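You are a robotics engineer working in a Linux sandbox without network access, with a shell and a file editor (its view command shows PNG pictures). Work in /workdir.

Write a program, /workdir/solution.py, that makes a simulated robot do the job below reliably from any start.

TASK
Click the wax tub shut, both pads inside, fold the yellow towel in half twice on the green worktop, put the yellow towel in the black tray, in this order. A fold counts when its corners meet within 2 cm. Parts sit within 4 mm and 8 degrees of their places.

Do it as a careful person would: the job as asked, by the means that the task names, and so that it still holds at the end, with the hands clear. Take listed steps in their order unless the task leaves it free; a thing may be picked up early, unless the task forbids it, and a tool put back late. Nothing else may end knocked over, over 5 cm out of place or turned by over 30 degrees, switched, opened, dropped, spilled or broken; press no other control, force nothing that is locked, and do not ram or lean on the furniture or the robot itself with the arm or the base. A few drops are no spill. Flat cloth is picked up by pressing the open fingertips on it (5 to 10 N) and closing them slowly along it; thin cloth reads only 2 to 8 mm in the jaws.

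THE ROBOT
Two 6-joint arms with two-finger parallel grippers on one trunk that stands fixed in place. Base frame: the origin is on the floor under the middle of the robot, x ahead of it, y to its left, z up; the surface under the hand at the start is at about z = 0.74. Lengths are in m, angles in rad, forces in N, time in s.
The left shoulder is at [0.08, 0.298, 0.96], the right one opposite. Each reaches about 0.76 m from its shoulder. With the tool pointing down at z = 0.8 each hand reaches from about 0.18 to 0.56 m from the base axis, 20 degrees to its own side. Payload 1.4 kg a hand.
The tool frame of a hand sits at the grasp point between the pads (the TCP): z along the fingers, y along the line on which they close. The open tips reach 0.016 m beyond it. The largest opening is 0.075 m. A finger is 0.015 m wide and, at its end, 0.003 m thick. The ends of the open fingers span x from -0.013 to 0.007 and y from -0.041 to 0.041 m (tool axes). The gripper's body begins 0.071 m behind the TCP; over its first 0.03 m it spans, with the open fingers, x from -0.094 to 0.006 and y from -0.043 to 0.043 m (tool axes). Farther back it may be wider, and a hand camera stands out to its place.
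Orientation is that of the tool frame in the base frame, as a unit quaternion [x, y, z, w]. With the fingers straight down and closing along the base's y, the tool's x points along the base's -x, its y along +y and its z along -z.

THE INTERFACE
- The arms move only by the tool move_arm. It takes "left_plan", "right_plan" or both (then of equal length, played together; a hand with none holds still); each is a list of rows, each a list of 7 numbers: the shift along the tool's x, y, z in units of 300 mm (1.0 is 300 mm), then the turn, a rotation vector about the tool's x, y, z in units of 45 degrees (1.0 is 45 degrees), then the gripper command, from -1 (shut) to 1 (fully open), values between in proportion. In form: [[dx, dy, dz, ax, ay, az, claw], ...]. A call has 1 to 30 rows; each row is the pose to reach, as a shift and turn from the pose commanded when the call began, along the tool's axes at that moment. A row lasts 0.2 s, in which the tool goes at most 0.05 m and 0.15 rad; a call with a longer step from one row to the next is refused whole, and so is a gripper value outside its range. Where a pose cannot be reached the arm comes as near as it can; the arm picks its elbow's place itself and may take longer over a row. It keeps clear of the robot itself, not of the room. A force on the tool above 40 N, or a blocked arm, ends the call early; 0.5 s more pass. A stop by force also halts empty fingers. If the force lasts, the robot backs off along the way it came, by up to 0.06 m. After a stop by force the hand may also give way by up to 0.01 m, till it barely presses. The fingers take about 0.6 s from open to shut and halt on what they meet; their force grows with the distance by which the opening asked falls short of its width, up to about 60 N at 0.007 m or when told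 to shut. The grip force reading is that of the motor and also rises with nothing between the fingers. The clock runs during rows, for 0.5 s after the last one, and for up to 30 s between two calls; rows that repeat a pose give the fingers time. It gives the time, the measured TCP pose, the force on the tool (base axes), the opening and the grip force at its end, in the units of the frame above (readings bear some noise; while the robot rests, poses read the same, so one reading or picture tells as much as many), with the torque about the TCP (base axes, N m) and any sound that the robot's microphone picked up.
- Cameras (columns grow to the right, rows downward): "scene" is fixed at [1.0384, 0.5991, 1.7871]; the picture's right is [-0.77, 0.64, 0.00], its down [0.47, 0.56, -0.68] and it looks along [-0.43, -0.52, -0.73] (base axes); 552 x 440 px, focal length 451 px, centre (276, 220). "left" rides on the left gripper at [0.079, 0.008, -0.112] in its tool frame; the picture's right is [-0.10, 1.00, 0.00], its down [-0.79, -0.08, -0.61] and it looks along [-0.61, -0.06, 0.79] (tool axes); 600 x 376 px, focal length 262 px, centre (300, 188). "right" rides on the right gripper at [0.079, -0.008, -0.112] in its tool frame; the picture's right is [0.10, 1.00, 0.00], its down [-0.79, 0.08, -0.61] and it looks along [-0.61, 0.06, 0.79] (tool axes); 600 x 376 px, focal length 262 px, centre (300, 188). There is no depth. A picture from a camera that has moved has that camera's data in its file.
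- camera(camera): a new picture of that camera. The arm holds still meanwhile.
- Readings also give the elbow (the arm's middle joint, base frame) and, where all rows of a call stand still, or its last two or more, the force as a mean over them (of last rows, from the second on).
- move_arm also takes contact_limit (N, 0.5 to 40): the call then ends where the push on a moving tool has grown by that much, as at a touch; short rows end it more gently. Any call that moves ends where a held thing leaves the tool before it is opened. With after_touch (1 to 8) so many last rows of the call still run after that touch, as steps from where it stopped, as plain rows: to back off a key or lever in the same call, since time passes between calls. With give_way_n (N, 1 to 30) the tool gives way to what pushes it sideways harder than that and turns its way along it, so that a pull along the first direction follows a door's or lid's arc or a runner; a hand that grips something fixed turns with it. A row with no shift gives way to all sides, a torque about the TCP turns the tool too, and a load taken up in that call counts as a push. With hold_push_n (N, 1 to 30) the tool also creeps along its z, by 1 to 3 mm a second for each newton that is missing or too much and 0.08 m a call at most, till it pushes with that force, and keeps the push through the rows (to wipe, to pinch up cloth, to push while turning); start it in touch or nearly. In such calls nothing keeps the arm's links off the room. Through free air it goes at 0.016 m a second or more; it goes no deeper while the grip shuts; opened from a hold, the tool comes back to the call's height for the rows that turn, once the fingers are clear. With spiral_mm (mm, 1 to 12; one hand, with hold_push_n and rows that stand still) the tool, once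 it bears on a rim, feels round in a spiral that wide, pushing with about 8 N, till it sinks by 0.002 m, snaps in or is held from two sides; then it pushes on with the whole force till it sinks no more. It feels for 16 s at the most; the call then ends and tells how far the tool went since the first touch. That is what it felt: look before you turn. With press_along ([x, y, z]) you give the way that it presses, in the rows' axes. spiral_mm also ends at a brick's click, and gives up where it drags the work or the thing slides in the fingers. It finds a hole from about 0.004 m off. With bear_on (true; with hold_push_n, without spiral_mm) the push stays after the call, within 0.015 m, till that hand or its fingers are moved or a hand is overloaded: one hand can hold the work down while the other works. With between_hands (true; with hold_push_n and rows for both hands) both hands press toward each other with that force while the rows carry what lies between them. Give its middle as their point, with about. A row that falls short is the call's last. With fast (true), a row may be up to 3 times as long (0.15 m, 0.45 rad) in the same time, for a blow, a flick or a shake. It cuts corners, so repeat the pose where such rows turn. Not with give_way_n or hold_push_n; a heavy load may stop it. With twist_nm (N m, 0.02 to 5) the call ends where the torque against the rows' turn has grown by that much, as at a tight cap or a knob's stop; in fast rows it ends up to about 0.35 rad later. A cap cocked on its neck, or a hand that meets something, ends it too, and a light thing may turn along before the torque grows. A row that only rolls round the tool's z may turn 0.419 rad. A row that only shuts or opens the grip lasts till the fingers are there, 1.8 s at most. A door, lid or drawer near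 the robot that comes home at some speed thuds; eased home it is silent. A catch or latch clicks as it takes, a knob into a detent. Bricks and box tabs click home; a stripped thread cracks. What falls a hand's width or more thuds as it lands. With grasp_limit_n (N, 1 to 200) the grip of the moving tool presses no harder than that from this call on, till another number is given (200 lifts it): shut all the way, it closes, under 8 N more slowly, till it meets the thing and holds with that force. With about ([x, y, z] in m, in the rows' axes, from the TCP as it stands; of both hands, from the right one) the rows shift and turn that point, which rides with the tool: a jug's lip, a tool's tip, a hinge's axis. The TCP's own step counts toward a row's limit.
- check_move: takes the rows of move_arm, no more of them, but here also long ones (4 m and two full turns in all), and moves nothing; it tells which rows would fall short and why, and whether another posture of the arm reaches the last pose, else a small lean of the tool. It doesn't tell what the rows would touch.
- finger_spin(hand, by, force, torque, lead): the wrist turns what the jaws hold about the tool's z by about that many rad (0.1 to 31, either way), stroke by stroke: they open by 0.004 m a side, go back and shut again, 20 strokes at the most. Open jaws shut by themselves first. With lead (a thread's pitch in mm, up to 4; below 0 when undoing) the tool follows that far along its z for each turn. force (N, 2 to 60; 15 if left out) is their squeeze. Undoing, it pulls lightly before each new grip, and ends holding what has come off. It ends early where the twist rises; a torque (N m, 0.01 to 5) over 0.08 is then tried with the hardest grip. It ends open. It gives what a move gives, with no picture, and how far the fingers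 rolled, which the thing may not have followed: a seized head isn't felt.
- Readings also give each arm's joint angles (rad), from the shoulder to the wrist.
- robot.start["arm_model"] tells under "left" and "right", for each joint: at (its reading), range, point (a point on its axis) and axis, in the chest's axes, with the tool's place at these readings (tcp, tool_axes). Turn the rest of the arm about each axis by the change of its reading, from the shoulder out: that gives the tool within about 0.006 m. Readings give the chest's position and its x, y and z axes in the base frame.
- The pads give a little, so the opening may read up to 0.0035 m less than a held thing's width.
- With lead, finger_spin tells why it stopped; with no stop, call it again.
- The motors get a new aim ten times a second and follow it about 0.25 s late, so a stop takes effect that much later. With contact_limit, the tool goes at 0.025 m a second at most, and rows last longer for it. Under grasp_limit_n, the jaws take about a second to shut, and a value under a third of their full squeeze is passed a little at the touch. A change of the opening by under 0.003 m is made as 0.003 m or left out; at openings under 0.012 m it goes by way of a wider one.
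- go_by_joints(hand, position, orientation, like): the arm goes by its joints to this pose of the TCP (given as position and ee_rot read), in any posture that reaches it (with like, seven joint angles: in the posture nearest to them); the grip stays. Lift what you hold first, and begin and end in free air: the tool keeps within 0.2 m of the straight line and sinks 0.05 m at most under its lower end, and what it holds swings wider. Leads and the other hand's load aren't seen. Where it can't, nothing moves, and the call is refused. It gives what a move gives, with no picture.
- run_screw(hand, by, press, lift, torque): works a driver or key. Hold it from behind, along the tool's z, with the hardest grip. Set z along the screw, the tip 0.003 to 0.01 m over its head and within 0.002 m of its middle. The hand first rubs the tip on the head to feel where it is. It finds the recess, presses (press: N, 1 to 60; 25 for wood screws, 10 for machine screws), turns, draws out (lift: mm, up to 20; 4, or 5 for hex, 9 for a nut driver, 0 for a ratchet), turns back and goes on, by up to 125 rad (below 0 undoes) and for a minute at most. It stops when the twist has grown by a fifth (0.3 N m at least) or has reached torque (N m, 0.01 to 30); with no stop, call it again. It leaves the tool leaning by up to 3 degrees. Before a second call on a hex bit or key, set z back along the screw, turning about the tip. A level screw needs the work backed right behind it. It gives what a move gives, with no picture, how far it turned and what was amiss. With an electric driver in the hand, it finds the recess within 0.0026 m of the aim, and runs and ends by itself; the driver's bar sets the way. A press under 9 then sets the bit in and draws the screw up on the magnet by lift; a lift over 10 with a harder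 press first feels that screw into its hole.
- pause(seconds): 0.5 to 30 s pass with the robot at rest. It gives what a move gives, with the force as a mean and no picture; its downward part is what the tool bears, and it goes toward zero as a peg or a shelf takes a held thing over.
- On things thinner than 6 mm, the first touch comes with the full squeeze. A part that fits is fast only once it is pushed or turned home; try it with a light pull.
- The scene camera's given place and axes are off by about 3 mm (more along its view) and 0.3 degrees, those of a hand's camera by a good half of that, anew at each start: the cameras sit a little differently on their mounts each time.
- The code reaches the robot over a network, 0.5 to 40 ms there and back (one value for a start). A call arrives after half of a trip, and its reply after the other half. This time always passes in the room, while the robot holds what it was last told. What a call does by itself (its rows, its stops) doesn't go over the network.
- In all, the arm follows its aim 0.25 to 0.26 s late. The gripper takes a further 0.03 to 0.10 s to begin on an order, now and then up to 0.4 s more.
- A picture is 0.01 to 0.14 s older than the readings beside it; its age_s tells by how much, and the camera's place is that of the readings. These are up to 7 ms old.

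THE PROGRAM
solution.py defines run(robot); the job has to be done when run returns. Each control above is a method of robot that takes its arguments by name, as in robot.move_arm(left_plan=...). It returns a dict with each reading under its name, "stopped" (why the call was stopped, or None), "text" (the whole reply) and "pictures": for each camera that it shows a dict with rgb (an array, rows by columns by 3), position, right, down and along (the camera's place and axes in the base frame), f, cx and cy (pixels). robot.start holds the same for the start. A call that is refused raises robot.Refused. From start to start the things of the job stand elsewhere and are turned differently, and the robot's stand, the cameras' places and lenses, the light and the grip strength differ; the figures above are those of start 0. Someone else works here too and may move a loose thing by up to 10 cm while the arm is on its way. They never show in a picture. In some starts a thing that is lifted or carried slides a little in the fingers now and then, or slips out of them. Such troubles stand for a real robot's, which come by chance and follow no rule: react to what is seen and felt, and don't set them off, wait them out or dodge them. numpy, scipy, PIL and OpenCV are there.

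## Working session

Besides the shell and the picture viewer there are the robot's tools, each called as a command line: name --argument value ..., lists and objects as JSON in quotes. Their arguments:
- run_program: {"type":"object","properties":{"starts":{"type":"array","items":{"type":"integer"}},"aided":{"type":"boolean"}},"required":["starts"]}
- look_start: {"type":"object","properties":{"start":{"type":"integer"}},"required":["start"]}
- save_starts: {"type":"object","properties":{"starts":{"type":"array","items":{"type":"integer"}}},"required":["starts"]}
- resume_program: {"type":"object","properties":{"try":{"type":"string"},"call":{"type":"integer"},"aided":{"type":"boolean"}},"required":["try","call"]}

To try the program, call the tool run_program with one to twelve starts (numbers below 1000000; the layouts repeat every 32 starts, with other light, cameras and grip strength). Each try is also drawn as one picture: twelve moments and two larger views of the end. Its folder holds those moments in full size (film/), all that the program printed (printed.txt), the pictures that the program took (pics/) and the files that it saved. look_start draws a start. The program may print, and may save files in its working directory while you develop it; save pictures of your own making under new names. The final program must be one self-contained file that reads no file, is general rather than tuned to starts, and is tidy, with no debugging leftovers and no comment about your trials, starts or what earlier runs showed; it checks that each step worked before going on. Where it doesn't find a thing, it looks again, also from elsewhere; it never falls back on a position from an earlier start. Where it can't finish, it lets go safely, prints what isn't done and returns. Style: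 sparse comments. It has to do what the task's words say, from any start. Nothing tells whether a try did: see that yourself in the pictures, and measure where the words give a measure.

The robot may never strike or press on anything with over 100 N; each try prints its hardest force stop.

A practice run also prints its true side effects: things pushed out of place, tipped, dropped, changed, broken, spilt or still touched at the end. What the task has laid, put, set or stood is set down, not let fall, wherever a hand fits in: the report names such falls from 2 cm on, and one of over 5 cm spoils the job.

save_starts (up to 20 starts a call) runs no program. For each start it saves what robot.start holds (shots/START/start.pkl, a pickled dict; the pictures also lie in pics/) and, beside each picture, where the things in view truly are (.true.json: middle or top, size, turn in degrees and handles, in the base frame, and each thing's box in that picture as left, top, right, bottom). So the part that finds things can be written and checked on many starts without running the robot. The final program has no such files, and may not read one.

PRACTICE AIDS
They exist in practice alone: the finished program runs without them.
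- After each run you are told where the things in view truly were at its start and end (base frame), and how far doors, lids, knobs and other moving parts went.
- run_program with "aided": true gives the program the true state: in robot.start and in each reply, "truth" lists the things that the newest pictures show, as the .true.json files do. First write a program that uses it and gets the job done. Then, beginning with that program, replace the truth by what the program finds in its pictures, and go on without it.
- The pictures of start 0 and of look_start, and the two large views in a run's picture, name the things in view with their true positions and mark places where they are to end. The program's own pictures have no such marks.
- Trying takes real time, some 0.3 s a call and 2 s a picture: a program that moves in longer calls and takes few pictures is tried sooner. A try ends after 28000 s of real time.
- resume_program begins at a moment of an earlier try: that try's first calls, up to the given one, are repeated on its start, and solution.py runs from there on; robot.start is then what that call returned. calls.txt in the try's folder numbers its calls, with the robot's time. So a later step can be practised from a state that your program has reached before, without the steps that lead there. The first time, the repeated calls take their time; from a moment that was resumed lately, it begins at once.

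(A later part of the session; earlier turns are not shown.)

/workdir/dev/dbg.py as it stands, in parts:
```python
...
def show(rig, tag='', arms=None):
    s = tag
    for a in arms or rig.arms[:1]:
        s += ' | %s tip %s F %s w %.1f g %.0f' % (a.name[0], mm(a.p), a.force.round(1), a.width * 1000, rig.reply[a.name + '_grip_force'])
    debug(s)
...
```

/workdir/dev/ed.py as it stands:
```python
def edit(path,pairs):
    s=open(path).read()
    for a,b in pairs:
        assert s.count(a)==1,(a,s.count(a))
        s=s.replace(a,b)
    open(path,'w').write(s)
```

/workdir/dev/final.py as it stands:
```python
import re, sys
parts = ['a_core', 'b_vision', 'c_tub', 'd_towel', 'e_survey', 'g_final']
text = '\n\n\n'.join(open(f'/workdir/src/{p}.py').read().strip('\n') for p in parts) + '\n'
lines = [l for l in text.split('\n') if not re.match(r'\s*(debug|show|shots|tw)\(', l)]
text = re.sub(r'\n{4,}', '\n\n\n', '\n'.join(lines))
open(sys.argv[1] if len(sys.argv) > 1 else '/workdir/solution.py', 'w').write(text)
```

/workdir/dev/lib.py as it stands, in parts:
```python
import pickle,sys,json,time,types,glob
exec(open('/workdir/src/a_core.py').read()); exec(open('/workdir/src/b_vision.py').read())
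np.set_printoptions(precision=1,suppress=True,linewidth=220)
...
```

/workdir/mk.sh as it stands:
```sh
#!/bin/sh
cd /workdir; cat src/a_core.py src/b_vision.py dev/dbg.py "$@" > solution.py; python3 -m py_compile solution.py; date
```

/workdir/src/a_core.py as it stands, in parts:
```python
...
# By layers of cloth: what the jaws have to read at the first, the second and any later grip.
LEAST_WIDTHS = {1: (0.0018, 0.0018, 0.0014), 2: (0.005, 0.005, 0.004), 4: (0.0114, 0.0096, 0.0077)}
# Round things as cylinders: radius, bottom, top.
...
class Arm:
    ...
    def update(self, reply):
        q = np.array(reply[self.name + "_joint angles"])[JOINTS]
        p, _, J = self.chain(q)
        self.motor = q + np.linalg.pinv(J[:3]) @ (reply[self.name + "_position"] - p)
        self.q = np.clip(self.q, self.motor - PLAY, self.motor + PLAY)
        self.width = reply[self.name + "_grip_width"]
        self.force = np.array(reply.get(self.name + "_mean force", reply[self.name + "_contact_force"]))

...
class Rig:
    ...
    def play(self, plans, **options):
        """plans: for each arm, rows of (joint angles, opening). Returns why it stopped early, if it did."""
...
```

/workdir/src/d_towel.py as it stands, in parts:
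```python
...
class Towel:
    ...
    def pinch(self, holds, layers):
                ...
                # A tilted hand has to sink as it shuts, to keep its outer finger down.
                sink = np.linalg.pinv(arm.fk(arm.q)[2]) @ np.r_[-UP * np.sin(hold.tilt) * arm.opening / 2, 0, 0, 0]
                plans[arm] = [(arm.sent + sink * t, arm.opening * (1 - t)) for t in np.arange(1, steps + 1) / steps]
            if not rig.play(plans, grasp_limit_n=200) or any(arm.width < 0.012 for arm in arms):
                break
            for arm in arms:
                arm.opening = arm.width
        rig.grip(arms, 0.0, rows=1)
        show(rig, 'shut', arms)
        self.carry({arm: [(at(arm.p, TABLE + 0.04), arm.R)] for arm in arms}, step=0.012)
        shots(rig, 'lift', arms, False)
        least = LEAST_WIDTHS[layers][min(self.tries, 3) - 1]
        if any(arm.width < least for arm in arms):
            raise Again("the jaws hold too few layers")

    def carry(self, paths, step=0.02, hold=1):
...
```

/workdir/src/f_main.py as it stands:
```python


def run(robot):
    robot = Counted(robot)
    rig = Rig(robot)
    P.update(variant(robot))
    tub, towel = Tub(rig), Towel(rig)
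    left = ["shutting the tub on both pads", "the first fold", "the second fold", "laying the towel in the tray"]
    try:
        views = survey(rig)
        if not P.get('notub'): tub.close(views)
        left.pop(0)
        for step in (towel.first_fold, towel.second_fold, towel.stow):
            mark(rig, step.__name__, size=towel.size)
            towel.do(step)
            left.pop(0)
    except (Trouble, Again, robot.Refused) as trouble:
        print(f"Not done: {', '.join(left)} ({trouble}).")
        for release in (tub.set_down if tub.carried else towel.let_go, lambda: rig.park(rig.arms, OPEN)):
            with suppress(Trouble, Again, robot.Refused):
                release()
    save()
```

```bash
cd /workdir && cat solution.py | tail -40; cat dev/t24.py | head -60; cat dev/dbg.py
```

```text
def run(robot):
    def go(tag, widths, **o):
        rows = [[0, 0, 0, 0, 0, 0, 2 * w / 75 - 1] for w in widths]
        r = robot.move_arm(left_plan=rows, right_plan=rows, **o)
        print(tag, r["clock"], r["left_grip_width"], r["left_grip_force"], r["right_grip_width"], r["right_grip_force"], r["stopped"])
    go("shut", [0])
    go("shut again", [0, 0])
    go("shut 200", [0, 0], grasp_limit_n=200)
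    go("shut 60", [0, 0], grasp_limit_n=60)
    go("4 then 0", [4, 0, 0], grasp_limit_n=200)
    go("7 then 0", [7, 0, 0])
    go("13 then 0", [13, 0, 0])
import sys,glob,re,numpy as np
np.set_printoptions(precision=1,suppress=True,linewidth=220)
num=lambda s: np.array(s.split(),float)
R=[]
for d in sorted(sum([glob.glob('/workdir/runs/%s_*'%a) for a in sys.argv[1].split(',')],[])):
    T=open(d+'/debug.txt').read()
    if 'TOWEL FOLD2' not in T or d.endswith('115_start376'): continue
    t1=T[T.find('MARK first'):T.find('MARK second')]; t2=T[T.find('MARK second'):T.find('MARK stow')]; t3=T[T.find('MARK stow'):]
    F1=np.array(eval(re.findall(r'TOWEL FOLD1 (\[\[.*\]\])',t1)[-1]),float)[:,:2]; l=F1[3]-F1[2]; l/=np.linalg.norm(l); ax=np.array([[l[1],-l[0]],l])
    wl,gl,wr,gr=map(float,re.findall(r'lift \| l.* w (\S+) g (\S+) \| r.* w (\S+) g (\S+)',t1)[-1])
    w2,g2=map(float,re.findall(r'lift \| r.* w (\S+) g (\S+)',t2)[-1]); w3,g3=map(float,re.findall(r'lift \| r.* w (\S+) g (\S+)',t3)[0])
    R.append([int(d.split('/')[-1][:3].replace('119','120')),wl,gl,wr,gr,*(F1[0]-F1[3])@ax.T,*(F1[1]-F1[2])@ax.T,w2,g2,w3,g3])
R=np.array(R)
for r in set(R[:,0]): R[R[:,0]==r,5:9]-=np.median(R[R[:,0]==r,5:9],0)
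for n,w,g,e,y in (('left',1,2,5,6),('right',3,4,7,8)):
    for name,m in (('g<10',R[:,g]<10),('10-25',(R[:,g]>=10)&(R[:,g]<25)),('high w>=3',(R[:,g]>=25)&(R[:,w]>=3)),('high w<3',(R[:,g]>=25)&(R[:,w]<3))):
        print(n,name,m.sum(),'x %.1f sd %.1f  y %.1f sd %.1f'%(R[m,e].mean(),R[m,e].std(),R[m,y].mean(),R[m,y].std()))
print('second',np.sort(R[:,10]).astype(int)[:20],'third',np.sort(R[:,12]).astype(int)[:20])


import pickle, time
np.set_printoptions(precision=4, suppress=True, linewidth=200)
LOG = []
RIG = []
def mm(v): return np.round(np.asarray(v) * 1000, 1)
def debug(*a):
    with open('debug.txt', 'a') as f: print('%6.1f' % (RIG[0].reply['clock'] if RIG else 0), *a, file=f)
_take, _look, _play = Rig.take, Rig.look, Rig.play
def take(self, reply):
    RIG[:] = [self]
    _take(self, reply)
    self.truth = reply.get('truth')
    LOG.append(('move', {k: v for k, v in reply.items() if k != 'pictures'}))
    if reply['stopped']: debug('STOP', reply['stopped'])
    extra = [l for l in reply['text'].split('\n') if not l.startswith(('left_', 'right_', 'clock', 'chest', 'left joints', 'right joints', 'stopped', 'stops so far'))]
    if extra: debug('TEXT', extra)
def play(self, plans, **o):
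    q0 = {a.name: a.motor for a in plans}
    r = _play(self, plans, **o)
    LOG.append(('play', {a.name: dict(q0=q0[a.name], cmd=np.array([x[0] for x in p]), q=a.motor, force=a.force) for a, p in plans.items()}, r))
    return r
def look(self, arm=None):
    name = arm.name if arm else 'scene'
    if arm and not self.rested:
        self.take(self.robot.pause(seconds=0.7)); self.rested = True
    r = self.robot.camera(camera=name)
    if 'heard' in r.get('text', ''): debug('CAMTEXT', r['text'])
    self.truth = r.get('truth')
    v = View(r['pictures'][name], arm, self.scene_fix)
    LOG.append(('pic', name, r['pictures'][name], dict(p=v.p, R=v.R, hand=arm and (arm.p, arm.R, arm.width), fix=[(a.offsets, a.shift) for a in self.arms], scene_fix=self.scene_fix), r.get('truth'), self.reply['clock']))
    return v
Rig.take, Rig.look, Rig.play = take, look, play
def truth(rig, name):
    return [t for t in getattr(rig, 'truth', None) or [] if t['name'] == name]
def true_foot(rig, kind, near):
    T = truth(rig, {'pad': 'wax pad', 'tub': 'wax tub', 'lid': 'tub lid'}[kind])
    if not T: return ''
    t = min(T, key=lambda t: norm(np.array(t['centre']) - near))
    return 'TRUE %s tilt %s' % (mm([*t['centre'][:2], t['foot_top_z'][0]]), t['tilt'])
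def show(rig, tag='', arms=None):
    s = tag
    for a in arms or rig.arms[:1]:
        s += ' | %s tip %s F %s w %.1f g %.0f' % (a.name[0], mm(a.p), a.force.round(1), a.width * 1000, rig.reply[a.name + '_grip_force'])
    debug(s)
def tw(rig, tag=''):
    t = truth(rig, 'yellow towel')
    if t:
        C = np.array(t[0]['own_corners']); debug('   TOWEL', tag, (C * 1000).round().astype(int).tolist(), t[0]['top_z'], t[0]['lies_open']); return C
def save():
    pickle.dump(LOG, open('log.pkl', 'wb'))

LAYOUTS = [[0.304, 0.104, 0.693, -0.206], [0.344, 0.162, 0.754, -0.119], [0.322, 0.102, 0.712, -0.206], [0.281, -0.003, 0.699, -0.273], [0.281, 0.003, 0.673, -0.303], [0.25, 0.155, 0.652, -0.137], [0.381, 0.1, 0.781, -0.196], [0.272, 0.014, 0.674, -0.278], [0.32, 0.005, 0.708, -0.306], [0.3, 0.155, 0.704, -0.135], [0.315, 0.097, 0.684, -0.236], [0.306, 0.124, 0.7, -0.179], [0.289, 0.209, 0.671, -0.109], [0.38, 0.248, 0.725, -0.111], [0.256, 0.057, 0.663, -0.228], [0.287, -0.008, 0.699, -0.286], [0.258, 0.206, 0.635, -0.119], [0.351, 0.201, 0.728, -0.124], [0.271, 0.052, 0.661, -0.257], [0.394, 0.059, 0.796, -0.234], [0.264, 0.123, 0.653, -0.187], [0.256, 0.098, 0.659, -0.193], [0.233, 0.148, 0.631, -0.151], [0.313, 0.134, 0.731, -0.135], [0.25, 0.113, 0.647, -0.186], [0.319, 0.12, 0.715, -0.181], [0.254, 0.202, 0.652, -0.095], [0.297, -0.015, 0.724, -0.269], [0.223, 0.053, 0.649, -0.204], [0.27, 0.229, 0.666, -0.072], [0.264, 0.147, 0.664, -0.148], [0.361, 0.144, 0.757, -0.157]]
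def which(robot):
    C = towel_corners(View(robot.start['pictures']['scene']))
    return int(np.argmin(np.linalg.norm(np.array(LAYOUTS) - np.r_[C[0, :2], C[2, :2]], axis=1)))
class Counted:
    def __init__(self, robot, n=0): self.r, self.n, self.start, self.Refused = robot, n, robot.start, robot.Refused
    def __getattr__(self, name):
        def call(**k):
            self.n += name != 'check_move'
            return getattr(self.r, name)(**k)
        return call
def mark(rig, name, **state):
    robot, rig.robot = rig.robot, None
    pickle.dump(dict(n=robot.n, rig={k: v for k, v in rig.__dict__.items() if k not in ('left', 'right', 'arms')}, arms=[a.__dict__ for a in rig.arms], state=state), open('state_%s.pkl' % name, 'wb'))
    rig.robot = robot
    debug('MARK', name, robot.n)
def restore(robot, path):
    S = pickle.load(open(path, 'rb'))
    rig = Rig.__new__(Rig); rig.__dict__.update(S['rig'])
    rig.arms = rig.left, rig.right = Arm.__new__(Arm), Arm.__new__(Arm)
    for a, d in zip(rig.arms, S['arms']): a.__dict__.update(d)
    rig.robot = Counted(robot, S['n']); RIG[:] = [rig]
    return rig, S['state']
def shots(rig, tag, arms=None, scene=True):
    show(rig, tag, arms or rig.arms)
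    for a in arms or rig.arms: rig.look(a)
    if scene: rig.look()
    return tw(rig, tag)
P = {}
def variant(robot=None, key=None):
    D = eval(open('/workdir/dev/variants.txt').read())
    v = dict(D.get('all', {}), **D.get(which(robot) if key is None else key, {}))
    debug('VARIANT', v)
    return v
def restore_any(robot):
    import glob
    for path in sorted(glob.glob('/workdir/runs/*/state_*.pkl'))[::-1]:
        r = pickle.load(open(path, 'rb'))['rig']['reply']
        if abs(r['clock'] - robot.start['clock']) < 0.35 and norm(np.array(r['right_position']) - robot.start['right_position']) < 0.002:
            rig, state = restore(robot, path)
            debug('RESTORED', path)
            return rig, path
    raise RuntimeError('no state')
```

```bash
cd /workdir && python3 - <<'E'
exec(open('dev/ed.py').read())
edit('src/a_core.py',[('''        self.width = reply[self.name + "_grip_width"]
''','''        self.width, self.squeeze = reply[self.name + "_grip_width"], reply[self.name + "_grip_force"]
''')])
edit('src/d_towel.py',[('''        show(rig, 'shut', arms)
''','''        show(rig, 'shut', arms)
        # Jaws that a stop has halted squeeze again only on a changed order.
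        halted = [arm for arm in arms if arm.squeeze < 15]
        if halted:
            rig.play({arm: [(arm.motor, opening) for opening in (0.004, 0.0, 0.0)] for arm in halted})
            show(rig, 'resqueezed', arms)
''')])
edit('src/a_core.py',[('4: (0.0114, 0.0096, 0.0077)','4: (0.0096, 0.0096, 0.0077)')])
E
ls runs | tail -50 | tr '\n' ' '; python3 dev/t24.py 103,104,105,106,108,109,111,112,113,114,115,116,119,120,121; grep -l "left the tool" runs/1[01]*/debug.txt runs/12*/debug.txt | wc -l;  for f in runs/11[1-69]*/debug.txt runs/12*/debug.txt; do awk -v f=$f '/MARK first/{p=1} p&&/lift \|/{print f, $0}' $f | grep -E " g ([0-9]|1[0-4])( |$)" | sed 's/tip [^w]*w/w/g'; done
```

```text
113_start211 113_start216 113_start346 113_start348 113_start350 113_start352 113_start353 113_start354 114_start1016 114_start211 114_start216 114_start354 115_start355 115_start356 115_start357 115_start358 115_start359 115_start360 115_start371 115_start376 115_start378 115_start380 115_start382 115_start386 117_start376 118_start356 118_start358 118_start360 118_start393 118_start394 118_start395 118_start396 118_start397 118_start398 118_start399 118_start408 118_start440 119_start402 120_start400 120_start401 120_start403 120_start404 120_start405 120_start406 120_start407 120_start408 120_start409 120_start410 120_start411 121_start404 44
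runs/115_start356/debug.txt  245.0 lift | l w 3.5 g 56 | r w 3.3 g 12
runs/115_start358/debug.txt  229.3 lift | l w 4.6 g 14 | r w 4.6 g 19
runs/115_start371/debug.txt  212.6 lift | l w 5.5 g 7 | r w 5.5 g 7
runs/115_start376/debug.txt  400.4 lift | l w 2.2 g 59 | r w 4.4 g 12
runs/115_start378/debug.txt  161.6 lift | l w 4.8 g 6 | r w 4.8 g 5
runs/115_start382/debug.txt  166.4 lift | l w 4.9 g 8 | r w 4.1 g 17
runs/120_start404/debug.txt   43.5 lift | l w 5.5 g 7 | r w 3.1 g 24
runs/120_start407/debug.txt   41.6 lift | l w 3.3 g 53 | r w 3.3 g 13
runs/120_start411/debug.txt   44.6 lift | l w 3.9 g 54 | r w 4.3 g 14Traceback (most recent call last):
  File "/workdir/dev/t24.py", line 6, in <module>
    T=open(d+'/debug.txt').read()
      ~~~~^^^^^^^^^^^^^^^^
FileNotFoundError: [Errno 2] No such file or directory: '/workdir/runs/112_start1016/debug.txt'
```

```bash
cd /workdir && echo "{'all': dict(notub=1)}" > dev/variants.txt && ./mk.sh src/c_tub.py src/d_towel.py src/e_survey.py src/f_main.py && grep -B3 -A3 "left the tool" runs/120_start404/debug.txt | cut -c1-250 | head -40; cat dev/d2.py | head -40
```

```text
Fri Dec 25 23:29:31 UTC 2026
  25.7 approach left [261.5 111.8 744. ] [260.2 111.  744. ]
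  25.7 approach right [ 293.  -204.6  744. ] [ 292.9 -204.   744. ]
  32.2 pressed | l tip [270.4 114.3 745.1] F [-1.1 -0.1  9.6] w 35.9 g 0 | r tip [ 300.7 -205.2  743. ] F [-0.7  0.4 10.2] w 35.9 g 0
  36.4 STOP stopped in row 7 (left hand): the held thing left the tool; the commanded pose is now the measured one
  42.2 shut | l tip [276.7 114.8 745.8] F [-0.1 -0.1  3.3] w 5.5 g 7 | r tip [ 306.1 -205.8  745. ] F [-0.7 -0.5  2.1] w 3.1 g 24
  43.5 lift | l tip [276.3 115.8 777.5] F [-0.7 -0.4 -2.8] w 5.5 g 7 | r tip [ 306.8 -205.9  779. ] F [-0.7  0.3 -1.9] w 3.1 g 24
  44.8    TOWEL lift [[281, 126, 775], [310, -216, 777], [637, -193, 745], [607, 164, 744]] 0.788 0.96
--
  69.5 approach right [ 446.4 -203.6  748. ] [ 439.3 -205.3  748. ]
  72.0 approach right [ 439.3 -205.3  748. ] [ 439.3 -205.8  748. ]
  78.2 pressed | r tip [ 434.1 -189.4  744.1] F [0.5 0.9 9.5] w 47.6 g 0
  80.7 STOP stopped in row 4 (right hand): the held thing left the tool; the commanded pose is now the measured one
  81.6 pressed | r tip [ 432.9 -188.3  743.4] F [ 0.9 -1.1  9.9] w 32.4 g 1
  85.7 shut | r tip [ 431.5 -183.   746.6] F [ 0.4 -0.4  5.4] w 9.4 g 38
  87.0 lift | r tip [ 429.6 -182.7  777.2] F [-0.3  0.  -2. ] w 7.8 g 52
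import sys,glob,re
import numpy as np
np.set_printoptions(precision=1,suppress=True,linewidth=200)
num=lambda s: np.array(s.split(),float)
out=[]
names='a ya b yb m1 tip exB exC eyB eyC m2 | sxB sxC syB syC mS pitch'.split()
for d in sorted(sum([glob.glob('/workdir/runs/%s_*'%a) for a in sys.argv[1].split(',')],[])):
    T=open(d+'/debug.txt').read()
    if 'TOWEL STOWED' not in T: print(d,'incomplete'); continue
    t1=T[T.find('MARK first'):T.find('MARK second')]; t2=T[T.find('MARK second'):T.find('MARK stow')]
    g=lambda tag,t: np.array(eval(re.findall(r'TOWEL %s (\[\[.*\]\])'%tag,t)[-1]),float)[:,:2]
    F1=g('FOLD1',t1); l=F1[3]-F1[2]; l/=np.linalg.norm(l); ax=np.array([[l[1],-l[0]],l])
    def c(kind,arm,t,true,ax):
        m=re.findall(r'corner %s %s \[(.*?)\]'%(kind,arm),t)
        return (num(m[-1])[:2]-true)@ax.T if m else [np.nan]*2
    o=[*(F1[0]-F1[3])@ax.T,*(F1[1]-F1[2])@ax.T,max(np.linalg.norm(F1[0]-F1[3]),np.linalg.norm(F1[1]-F1[2]))]
    F=g('FOLD2',t2); co=np.array(eval(re.findall(r'find (\[\[.*\]\])',T)[-1])); l=co[0]+co[3]-co[1]-co[2]; l/=np.linalg.norm(l); ax=np.array([[l[1],-l[0]],l])
    tip=num(re.findall(r'laid . r tip \[(.*?)\]',t2)[-1])[:2]
    mx=lambda X: max(np.linalg.norm(p-q) for p in X for q in X)
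    e=(F-F[3])@ax.T; S=g('STOWED',T); s=S-S[3]
    o+=[((tip-F[3])@ax.T)[0],e[1,0],e[2,0],e[1,1],e[2,1],mx(F),s[1,0],s[2,0],s[1,1],s[2,1],mx(S),float(re.findall(r'pitch (\S+)',t2)[-1])]
    out.append(o); print(d.split('/')[-1][9:].rjust(4),' '.join('%3.0f'%x for x in o),' '.join(re.findall(r'overhang right \[(\S+),',t2)),'AGAIN'*('AGAIN' in T[T.find('MARK first'):]))
out=np.array(out); print('    ',' '.join('%3s'%n for n in names if n!='|')); print('    ',' '.join('%3.0f'%x for x in np.nanmean(out,0))); print('    ',' '.join('%3.1f'%x for x in np.nanstd(out,0)))
```

run_program --starts '[404]' --aided true

```text
start 404: the program ran to its end; ended at 154 s after 126 calls; force stops 0; side effects: none; picture: runs/122_start404/film.png
truly, at the start (base frame, m): wax tub middle [0.352, 0.288, 0.772], turned -43.0 degrees; wax pad middle [0.306, 0.179, 0.748], turned -144.0 degrees; wax pad middle [0.528, 0.341, 0.748], turned 2.0 degrees; tub lid middle [0.339, 0.379, 0.747], turned -93.0 degrees; yellow towel middle [0.458, -0.028, 0.744], its own corners [[0.264, 0.123, 0.744], [0.298, -0.219, 0.743], [0.653, -0.187, 0.745], [0.616, 0.167, 0.744]], 97% lying open; green worktop top [0.552, -0.05, 0.74], turned -90.0 degrees; black tray top [0.41, -0.4, 0.744], turned -90.0 degrees; black tray middle [0.41, -0.4, 0.76], turned -90.0 degrees
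truly, at the end (base frame, m): wax tub middle [0.352, 0.288, 0.772], turned -43.0 degrees; wax pad middle [0.306, 0.179, 0.748], turned -144.0 degrees; wax pad middle [0.528, 0.341, 0.748], turned 2.0 degrees; tub lid middle [0.339, 0.379, 0.747], turned -93.0 degrees; yellow towel middle [0.413, -0.395, 0.756], its own corners [[0.493, -0.304, 0.752], [0.493, -0.299, 0.757], [0.495, -0.312, 0.765], [0.493, -0.306, 0.747]], 26% lying open; green worktop top [0.552, -0.05, 0.74], turned -90.0 degrees; black tray top [0.41, -0.4, 0.744], turned -90.0 degrees; black tray middle [0.41, -0.4, 0.76], turned -90.0 degrees
```

```bash
cd /workdir && grep -E "STOP|shut|resq|lift|AGAIN|TOWEL (FOLD|STOW)" runs/122_start404/debug.txt | cut -c1-250; python3 dev/d2.py 122
```

```text
  45.1 STOP stopped in row 5 (right hand): the held thing left the tool; the commanded pose is now the measured one
  53.6 shut | l tip [278.2 115.  745.7] F [-0.3  0.4  4.3] w 3.9 g 53 | r tip [ 309.1 -207.5  744.9] F [-0.1  0.7  2.9] w 3.5 g 13
  54.9 resqueezed | l tip [278.1 115.  745.7] F [-0.   0.1  3.9] w 3.9 g 53 | r tip [ 309.4 -207.6  745.2] F [-0.9 -0.2  2.8] w 2.7 g 53
  56.3 lift | l tip [277.3 116.1 777.2] F [-0.1 -0.1 -1.8] w 3.9 g 53 | r tip [ 309.6 -207.5  779.1] F [-1.3  0.4 -1.6] w 2.7 g 53
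  57.5    TOWEL lift [[282, 127, 774], [310, -217, 775], [637, -193, 745], [608, 164, 744]] 0.786 0.95
  73.5    TOWEL FOLD1 [[485, 161, 755], [523, -182, 754], [524, -197, 745], [485, 158, 744]] 0.758 0.51
  93.7 shut | r tip [ 431.  -179.7  748.9] F [1.9 1.1 4.6] w 7.4 g 41
  95.0 lift | r tip [ 429.  -179.1  776.8] F [-0.3  0.2 -1.6] w 6.6 g 37
  96.3    TOWEL lift [[489, 148, 755], [514, -195, 777], [504, -208, 768], [488, 147, 744]] 0.802 0.48
 109.4    TOWEL FOLD2 [[515, 4, 748], [512, 5, 754], [508, -3, 763], [514, 2, 743]] 0.773 0.26
 133.2 shut | r tip [ 407.6 -147.4  752.8] F [ 2.  -0.9  4.4] w 14.0 g 50
 134.6 lift | r tip [ 406.1 -146.6  777. ] F [ 0.   0.2 -2.3] w 13.7 g 48
 135.8    TOWEL lift [[511, -8, 748], [508, -7, 754], [504, -15, 763], [510, -10, 743]] 0.81 0.22
 151.5    TOWEL STOWED [[493, -304, 752], [493, -299, 757], [495, -312, 765], [493, -306, 747]] 0.775 0.26
 404   0   3   1  15  15 -92  -2  -6   3  -4  10   0   2   7  -6  13   0 9 
       a  ya   b  yb  m1 tip exB exC eyB eyC  m2 sxB sxC syB syC  mS pitch
       0   3   1  15  15 -92  -2  -6   3  -4  10   0   2   7  -6  13   0
     0.0 0.0 0.0 0.0 0.0 0.0 0.0 0.0 0.0 0.0 0.0 0.0 0.0 0.0 0.0 0.0 0.0
```

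```bash
cd /workdir && for f in a_core b_vision c_tub d_towel; do cp src/$f.py dev/${f}_v5.py; done; python3 dev/final.py && python3 -m py_compile solution.py && grep -nE "debug|P\.get|truth|show\(|shots\(|open\(" solution.py; awk 'length>140{print FILENAME": "FNR": "length}' solution.py; wc solution.py; python3 -m pyflakes solution.py 2>&1 | head; cp solution.py dev/final_v5.py
```

```text
 1417  9061 70601 solution.py
python3.13: No module named pyflakes
```

run_program --starts '[1024,1025,1026,1027,1028,1029,1030,1031,1032,1033,1034,1035]'

```text
start 1024: the program ran to its end; ended at 277 s after 228 calls; force stops 0; side effects: none; picture: runs/123_start1024/film.png
truly, at the start (base frame, m): wax tub middle [0.521, 0.421, 0.772], turned -122.0 degrees; wax pad middle [0.546, 0.19, 0.748], turned -23.0 degrees; wax pad middle [0.328, 0.357, 0.748], turned 1.0 degrees; tub lid middle [0.442, 0.223, 0.747], turned 128.0 degrees; yellow towel middle [0.498, -0.047, 0.744], its own corners [[0.304, 0.104, 0.744], [0.338, -0.238, 0.743], [0.693, -0.206, 0.745], [0.656, 0.148, 0.744]], 97% lying open; green worktop top [0.602, -0.05, 0.74], turned -90.0 degrees; black tray top [0.46, -0.4, 0.744], turned -90.0 degrees
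truly, at the end (base frame, m): wax tub middle [0.52, 0.42, 0.772], turned -123.0 degrees; tub lid middle [0.52, 0.42, 0.799], turned 55.0 degrees; yellow towel middle [0.462, -0.388, 0.756], its own corners [[0.54, -0.295, 0.752], [0.538, -0.293, 0.757], [0.542, -0.303, 0.767], [0.54, -0.297, 0.747]], 26% lying open; green worktop top [0.602, -0.05, 0.74], turned -90.0 degrees; black tray top [0.46, -0.4, 0.744], turned -90.0 degrees; black tray middle [0.46, -0.4, 0.76], turned -90.0 degrees

start 1025: the program ran to its end; ended at 290 s after 237 calls; force stops 0; side effects: none; picture: runs/123_start1025/film.png
truly, at the start (base frame, m): wax tub middle [0.474, 0.49, 0.772], turned -164.0 degrees; wax pad middle [0.36, 0.364, 0.748], turned -97.0 degrees; wax pad middle [0.516, 0.244, 0.748], turned 112.0 degrees; tub lid middle [0.497, 0.383, 0.747], turned -170.0 degrees; yellow towel middle [0.548, 0.026, 0.744], its own corners [[0.344, 0.162, 0.744], [0.402, -0.176, 0.743], [0.754, -0.119, 0.745], [0.692, 0.231, 0.744]], 98% lying open; green worktop top [0.652, 0.0, 0.74], turned -90.0 degrees; black tray top [0.51, -0.35, 0.744], turned -90.0 degrees
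truly, at the end (base frame, m): wax tub middle [0.476, 0.492, 0.772], turned -164.0 degrees; tub lid middle [0.476, 0.492, 0.799], turned 164.0 degrees; yellow towel middle [0.52, -0.347, 0.756], its own corners [[0.597, -0.252, 0.752], [0.592, -0.248, 0.757], [0.594, -0.258, 0.766], [0.6, -0.255, 0.747]], 26% lying open; green worktop top [0.652, 0.0, 0.74], turned -90.0 degrees; black tray top [0.51, -0.35, 0.744], turned -90.0 degrees; black tray middle [0.51, -0.35, 0.76], turned -90.0 degrees

start 1026: the program ran to its end; ended at 300 s after 277 calls; force stops 0; side effects: none; picture: runs/123_start1026/film.png
truly, at the start (base frame, m): wax tub middle [0.426, 0.425, 0.772], turned 135.0 degrees; wax pad middle [0.539, 0.415, 0.748], turned 43.0 degrees; wax pad middle [0.638, 0.208, 0.748], turned -52.0 degrees; tub lid middle [0.418, 0.276, 0.747], turned 55.0 degrees; yellow towel middle [0.516, -0.048, 0.744], its own corners [[0.322, 0.102, 0.744], [0.357, -0.24, 0.743], [0.712, -0.206, 0.745], [0.673, 0.147, 0.744]], 98% lying open; green worktop top [0.602, -0.05, 0.74], turned -90.0 degrees; black tray top [0.46, -0.4, 0.744], turned -90.0 degrees; black tray middle [0.46, -0.4, 0.76], turned -90.0 degrees
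truly, at the end (base frame, m): wax tub middle [0.5, 0.369, 0.772], turned 134.0 degrees; tub lid middle [0.5, 0.369, 0.799], turned 7.0 degrees; yellow towel middle [0.462, -0.391, 0.756], its own corners [[0.54, -0.297, 0.752], [0.535, -0.292, 0.758], [0.539, -0.306, 0.764], [0.542, -0.298, 0.747]], 26% lying open; green worktop top [0.602, -0.05, 0.74], turned -90.0 degrees; black tray top [0.46, -0.4, 0.744], turned -90.0 degrees; black tray middle [0.46, -0.4, 0.76], turned -90.0 degrees

start 1027: the program ran to its end; ended at 287 s after 255 calls; force stops 0; side effects: none; picture: runs/123_start1027/film.png
truly, at the start (base frame, m): wax tub middle [0.405, 0.176, 0.772], turned 116.0 degrees; wax pad middle [0.29, 0.117, 0.748], turned -167.0 degrees; wax pad middle [0.628, 0.195, 0.748], turned -116.0 degrees; tub lid middle [0.517, 0.326, 0.747], turned -112.0 degrees; yellow towel middle [0.489, -0.134, 0.744], its own corners [[0.281, -0.003, 0.744], [0.348, -0.34, 0.743], [0.699, -0.273, 0.745], [0.627, 0.075, 0.744]], 98% lying open; green worktop top [0.602, -0.15, 0.74], turned -90.0 degrees; black tray top [0.46, -0.5, 0.744], turned -90.0 degrees; red tray middle [0.36, 0.76, 0.753], turned -90.0 degrees
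truly, at the end (base frame, m): wax tub middle [0.426, 0.251, 0.772], turned 123.0 degrees; tub lid middle [0.426, 0.251, 0.799], turned -83.0 degrees; yellow towel middle [0.465, -0.497, 0.756], its own corners [[0.534, -0.4, 0.752], [0.531, -0.393, 0.756], [0.536, -0.404, 0.765], [0.539, -0.401, 0.747]], 26% lying open; green worktop top [0.602, -0.15, 0.74], turned -90.0 degrees; black tray top [0.46, -0.5, 0.744], turned -90.0 degrees; black tray middle [0.46, -0.5, 0.76], turned -90.0 degrees

start 1028: the program ran to its end; ended at 318 s after 275 calls; force stops 0; side effects: none; picture: runs/123_start1028/film.png
truly, at the start (base frame, m): wax tub middle [0.419, 0.174, 0.772], turned 169.0 degrees; wax pad middle [0.602, 0.212, 0.748], turned 180.0 degrees; wax pad middle [0.515, 0.113, 0.748], turned 36.0 degrees; tub lid middle [0.298, 0.3, 0.747], turned 16.0 degrees; yellow towel middle [0.476, -0.146, 0.744], its own corners [[0.281, 0.003, 0.744], [0.318, -0.339, 0.743], [0.673, -0.303, 0.745], [0.632, 0.05, 0.744]], 98% lying open; green worktop top [0.602, -0.15, 0.74], turned -90.0 degrees; black tray top [0.46, -0.5, 0.744], turned -90.0 degrees; red tray middle [0.36, 0.76, 0.753], turned -90.0 degrees; black tray middle [0.46, -0.5, 0.76], turned -90.0 degrees
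truly, at the end (base frame, m): wax tub middle [0.418, 0.175, 0.772], turned 169.0 degrees; tub lid middle [0.418, 0.175, 0.799], turned -3.0 degrees; yellow towel middle [0.462, -0.493, 0.756], its own corners [[0.536, -0.403, 0.753], [0.541, -0.398, 0.756], [0.544, -0.41, 0.764], [0.541, -0.4, 0.747]], 26% lying open; green worktop top [0.602, -0.15, 0.74], turned -90.0 degrees; black tray top [0.46, -0.5, 0.744], turned -90.0 degrees; black tray middle [0.46, -0.5, 0.76], turned -90.0 degrees

start 1029: the program ran to its end; ended at 285 s after 265 calls; force stops 0; side effects: none; picture: runs/123_start1029/film.png
truly, at the start (base frame, m): wax tub middle [0.343, 0.304, 0.772], turned -173.0 degrees; wax pad middle [0.528, 0.32, 0.748], turned 60.0 degrees; wax pad middle [0.434, 0.446, 0.748], turned -103.0 degrees; tub lid middle [0.209, 0.316, 0.747], turned -86.0 degrees; yellow towel middle [0.45, 0.013, 0.744], its own corners [[0.25, 0.155, 0.744], [0.299, -0.185, 0.743], [0.652, -0.137, 0.745], [0.599, 0.214, 0.744]], 98% lying open; green worktop top [0.502, 0.0, 0.74], turned -90.0 degrees; black tray top [0.36, -0.35, 0.744], turned -90.0 degrees; black tray middle [0.36, -0.35, 0.76], turned -90.0 degrees
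truly, at the end (base frame, m): wax tub middle [0.341, 0.305, 0.772], turned -174.0 degrees; tub lid middle [0.341, 0.305, 0.799], turned -75.0 degrees; yellow towel middle [0.361, -0.342, 0.756], its own corners [[0.44, -0.249, 0.752], [0.435, -0.243, 0.757], [0.438, -0.253, 0.764], [0.44, -0.251, 0.747]], 26% lying open; green worktop top [0.502, 0.0, 0.74], turned -90.0 degrees; black tray top [0.36, -0.35, 0.744], turned -90.0 degrees; black tray middle [0.36, -0.35, 0.76], turned -90.0 degrees

start 1030: the program ran to its end; ended at 301 s after 258 calls; force stops 1, the hardest at 40 N; side effects: none; picture: runs/123_start1030/film.png
truly, at the start (base frame, m): wax tub middle [0.393, 0.368, 0.772], turned -162.0 degrees; wax pad middle [0.691, 0.274, 0.748], turned 167.0 degrees; wax pad middle [0.41, 0.271, 0.748], turned 81.0 degrees; tub lid middle [0.443, 0.183, 0.747], turned 58.0 degrees; yellow towel middle [0.58, -0.044, 0.744], its own corners [[0.381, 0.1, 0.744], [0.426, -0.241, 0.743], [0.781, -0.197, 0.745], [0.731, 0.156, 0.744]], 98% lying open; green worktop top [0.652, -0.05, 0.74], turned -90.0 degrees; black tray top [0.51, -0.4, 0.744], turned -90.0 degrees
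truly, at the end (base frame, m): wax tub middle [0.393, 0.368, 0.772], turned -162.0 degrees; tub lid middle [0.393, 0.368, 0.799], turned 89.0 degrees; yellow towel middle [0.513, -0.392, 0.756], its own corners [[0.59, -0.296, 0.752], [0.594, -0.296, 0.759], [0.591, -0.307, 0.765], [0.592, -0.301, 0.747]], 26% lying open; green worktop top [0.652, -0.05, 0.74], turned -90.0 degrees; black tray top [0.51, -0.4, 0.744], turned -90.0 degrees; black tray middle [0.51, -0.4, 0.76], turned -90.0 degrees

start 1031: the program ran to its end; ended at 297 s after 256 calls; force stops 0; side effects: none; picture: runs/123_start1031/film.png
truly, at the start (base frame, m): wax tub middle [0.348, 0.074, 0.772], turned -9.0 degrees; wax pad middle [0.602, 0.16, 0.748], turned -11.0 degrees; wax pad middle [0.492, 0.323, 0.748], turned -154.0 degrees; tub lid middle [0.326, 0.177, 0.747], turned -41.0 degrees; yellow towel middle [0.472, -0.128, 0.744], its own corners [[0.272, 0.014, 0.744], [0.32, -0.326, 0.743], [0.674, -0.278, 0.745], [0.621, 0.073, 0.744]], 98% lying open; green worktop top [0.602, -0.15, 0.74], turned -90.0 degrees; black tray top [0.46, -0.5, 0.744], turned -90.0 degrees
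truly, at the end (base frame, m): wax tub middle [0.348, 0.074, 0.772], turned -9.0 degrees; tub lid middle [0.348, 0.074, 0.799], turned -94.0 degrees; yellow towel middle [0.463, -0.491, 0.756], its own corners [[0.541, -0.397, 0.752], [0.537, -0.391, 0.755], [0.537, -0.403, 0.765], [0.543, -0.4, 0.747]], 26% lying open; green worktop top [0.602, -0.15, 0.74], turned -90.0 degrees; black tray top [0.46, -0.5, 0.744], turned -90.0 degrees; black tray middle [0.46, -0.5, 0.76], turned -90.0 degrees

start 1032: the program ran to its end; ended at 277 s after 226 calls; force stops 0; side effects: none; picture: runs/123_start1032/film.png
truly, at the start (base frame, m): wax tub middle [0.557, 0.339, 0.772], turned 72.0 degrees; wax pad middle [0.404, 0.113, 0.748], turned 67.0 degrees; wax pad middle [0.491, 0.164, 0.748], turned -9.0 degrees; tub lid middle [0.35, 0.249, 0.747], turned 66.0 degrees; yellow towel middle [0.513, -0.146, 0.744], its own corners [[0.32, 0.005, 0.744], [0.352, -0.336, 0.743], [0.708, -0.306, 0.745], [0.672, 0.048, 0.744]], 97% lying open; green worktop top [0.602, -0.15, 0.74], turned -90.0 degrees; black tray top [0.46, -0.5, 0.744], turned -90.0 degrees; red tray middle [0.36, 0.76, 0.753], turned -90.0 degrees
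truly, at the end (base frame, m): wax tub middle [0.555, 0.34, 0.772], turned 72.0 degrees; tub lid middle [0.555, 0.34, 0.799], turned -18.0 degrees; yellow towel middle [0.468, -0.493, 0.756], its own corners [[0.545, -0.399, 0.752], [0.544, -0.396, 0.758], [0.548, -0.409, 0.765], [0.546, -0.401, 0.747]], 26% lying open; green worktop top [0.602, -0.15, 0.74], turned -90.0 degrees; black tray top [0.46, -0.5, 0.744], turned -90.0 degrees; black tray middle [0.46, -0.5, 0.76], turned -90.0 degrees

start 1033: the program ran to its end; ended at 276 s after 262 calls; force stops 0; side effects: none; picture: runs/123_start1033/film.png
truly, at the start (base frame, m): wax tub middle [0.337, 0.311, 0.772], turned 58.0 degrees; wax pad middle [0.194, 0.422, 0.748], turned -1.0 degrees; wax pad middle [0.479, 0.297, 0.748], turned -117.0 degrees; tub lid middle [0.306, 0.437, 0.747], turned -92.0 degrees; yellow towel middle [0.501, 0.014, 0.744], its own corners [[0.3, 0.155, 0.744], [0.351, -0.185, 0.743], [0.704, -0.135, 0.745], [0.649, 0.216, 0.744]], 97% lying open; green worktop top [0.502, 0.0, 0.74], turned -90.0 degrees; black tray top [0.36, -0.35, 0.744], turned -90.0 degrees
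truly, at the end (base frame, m): wax tub middle [0.335, 0.311, 0.772], turned 58.0 degrees; tub lid middle [0.335, 0.311, 0.799], turned -120.0 degrees; yellow towel middle [0.36, -0.342, 0.756], its own corners [[0.433, -0.248, 0.752], [0.437, -0.244, 0.756], [0.438, -0.256, 0.767], [0.436, -0.249, 0.747]], 26% lying open; green worktop top [0.502, 0.0, 0.74], turned -90.0 degrees; black tray top [0.36, -0.35, 0.744], turned -90.0 degrees; black tray middle [0.36, -0.35, 0.76], turned -90.0 degrees

start 1034: the program ran to its end; ended at 314 s after 299 calls; force stops 0; side effects: none; picture: runs/123_start1034/film.png
truly, at the start (base frame, m): wax tub middle [0.26, 0.135, 0.772], turned 89.0 degrees; wax pad middle [0.366, 0.168, 0.748], turned 50.0 degrees; wax pad middle [0.507, 0.201, 0.748], turned -69.0 degrees; tub lid middle [0.209, 0.361, 0.747], turned -91.0 degrees; yellow towel middle [0.499, -0.065, 0.744], its own corners [[0.315, 0.097, 0.744], [0.327, -0.246, 0.743], [0.684, -0.236, 0.745], [0.669, 0.119, 0.744]], 98% lying open; green worktop top [0.502, -0.1, 0.74], turned -90.0 degrees; black tray top [0.36, -0.45, 0.744], turned -90.0 degrees
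truly, at the end (base frame, m): wax tub middle [0.257, 0.136, 0.772], turned 88.0 degrees; tub lid middle [0.257, 0.136, 0.799], turned -144.0 degrees; yellow towel middle [0.37, -0.444, 0.756], its own corners [[0.447, -0.352, 0.753], [0.447, -0.35, 0.758], [0.451, -0.365, 0.764], [0.447, -0.345, 0.747]], 26% lying open; green worktop top [0.502, -0.1, 0.74], turned -90.0 degrees; black tray top [0.36, -0.45, 0.744], turned -90.0 degrees; black tray middle [0.36, -0.45, 0.76], turned -90.0 degrees

start 1035: the program ran to its end; ended at 285 s after 274 calls; force stops 0; side effects: none; picture: runs/123_start1035/film.png
truly, at the start (base frame, m): wax tub middle [0.314, 0.168, 0.772], turned -32.0 degrees; wax pad middle [0.527, 0.285, 0.748], turned -125.0 degrees; wax pad middle [0.435, 0.248, 0.748], turned 85.0 degrees; tub lid middle [0.469, 0.447, 0.747], turned 31.0 degrees; yellow towel middle [0.502, -0.023, 0.744], its own corners [[0.306, 0.124, 0.744], [0.345, -0.217, 0.743], [0.7, -0.179, 0.745], [0.656, 0.174, 0.744]], 98% lying open; green worktop top [0.552, -0.05, 0.74], turned -90.0 degrees; black tray top [0.41, -0.4, 0.744], turned -90.0 degrees; black tray middle [0.41, -0.4, 0.76], turned -90.0 degrees
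truly, at the end (base frame, m): wax tub middle [0.313, 0.168, 0.772], turned -32.0 degrees; tub lid middle [0.313, 0.168, 0.799], turned -17.0 degrees; yellow towel middle [0.414, -0.403, 0.756], its own corners [[0.49, -0.304, 0.752], [0.488, -0.302, 0.757], [0.491, -0.316, 0.764], [0.488, -0.309, 0.747]], 26% lying open; green worktop top [0.552, -0.05, 0.74], turned -90.0 degrees; black tray top [0.41, -0.4, 0.744], turned -90.0 degrees; black tray middle [0.41, -0.4, 0.76], turned -90.0 degrees
```

```bash
cd /workdir && cat dev/t26.py | head -50; ls runs/123_start1034; cat runs/123_start1034/printed.txt; cat runs/123_start1030/printed.txt; grep -n -i "stop" runs/123_start1030/calls.txt | head
```

```text
import sys,glob,re,numpy as np
np.set_printoptions(precision=0,suppress=True,linewidth=220)
def load(runs):
    out=[]
    for d in sorted(sum([glob.glob('/workdir/runs/%s_*'%a) for a in runs],[])):
        try: T=open(d+'/debug.txt').read()
        except: continue
        if 'TOWEL STOWED' not in T or 'MARK stow' not in T or 'TOWEL FOLD2' not in T: continue
        t=T[T.find('MARK stow'):]
        co=np.array(eval(re.findall(r'find (\[\[.*\]\])',t)[0])); l=co[0]+co[3]-co[1]-co[2]; l/=np.linalg.norm(l); ax=np.array([[l[1],-l[0]],l])
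        g=lambda tag: np.array(eval(re.findall(r'TOWEL %s (\[\[.*\]\])'%tag,T)[-1]),float)[:,:2]
        F,S=g('FOLD2'),g('STOWED'); w=[float(x) for x in re.findall(r'lift \|.* w (\S+) g',t)]; o=float(re.findall(r'pressed .* w (\S+) g',t)[0])
        out.append(dict(d=d[14:],F=(F-F[3])@ax.T,S=S-S[3]-(F-F[3])@ax.T,w=w,o=o,len=np.linalg.norm(co[0]+co[3]-co[1]-co[2])/2))
    return out
A=load('109,115,119,120'.split(',')); B=load('074,075,095,098,102,103,104,105,106,108,109,115'.split(','))
rng=np.random.default_rng(0); N=20000
F=np.array([a['F'] for a in A if np.linalg.norm(a['F'][0])<15]); F=F[rng.integers(len(F),size=N)]+rng.normal(0,1.2,(N,4,2))
sp=lambda X: np.linalg.norm(X[:,:,None]-X[:,None],axis=-1).max((1,2))
def p(sel,name):
    S=np.array([b['S'] for b in B if sel(b)]); X=S[rng.integers(len(S),size=N)]
    print(name,len(S),'y',S[:,:3,1].mean(0),S[:,:3,1].std(0),'xC %.1f'%S[:,2,0].mean(),' fail%',[round(100*(sp(F+X+np.array([[0,0],[0,dy],[0,dy],[0,0]]))>20).mean(),1) for dy in (0,2,4,6)])
p(lambda b:b['o']<66 and len(b['w'])>1,'retried')
p(lambda b:b['o']<66 and len(b['w'])==1 and b['w'][0]<11.4,'thin kept')
p(lambda b:b['o']<66 and len(b['w'])==1 and 11.4<=b['w'][0]<12.5,'11.4-12.5')
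p(lambda b:b['o']<66 and len(b['w'])==1 and 12.5<=b['w'][0]<13.5,'12.5-13.5')
p(lambda b:b['o']<66 and len(b['w'])==1 and 13.5<=b['w'][0],'>13.5')
p(lambda b:66<b['o']<72,'open 70'); p(lambda b:72<b['o'],'open 75'); p(lambda b:b['o']<66,'open 64 all')
for b in B:
    if b['o']<66 and b['w'][0]<11.4: print(b['d'],b['w'],'y',b['S'][:3,1],'x',b['S'][:3,0],'F y',b['F'][:3,1],'len %.0f'%b['len'])
X=np.array([[b['w'][0],*b['F'][:3].ravel(),b['len'],b['F'][1,1]-b['F'][2,1],b['F'][0,1]+b['F'][1,1]-b['F'][2,1]] for b in B if b['o']<66]); print(np.round(np.corrcoef(X.T)[0]*100))
calls.txt
film
film.png
pics
printed.txt
solution.py
```

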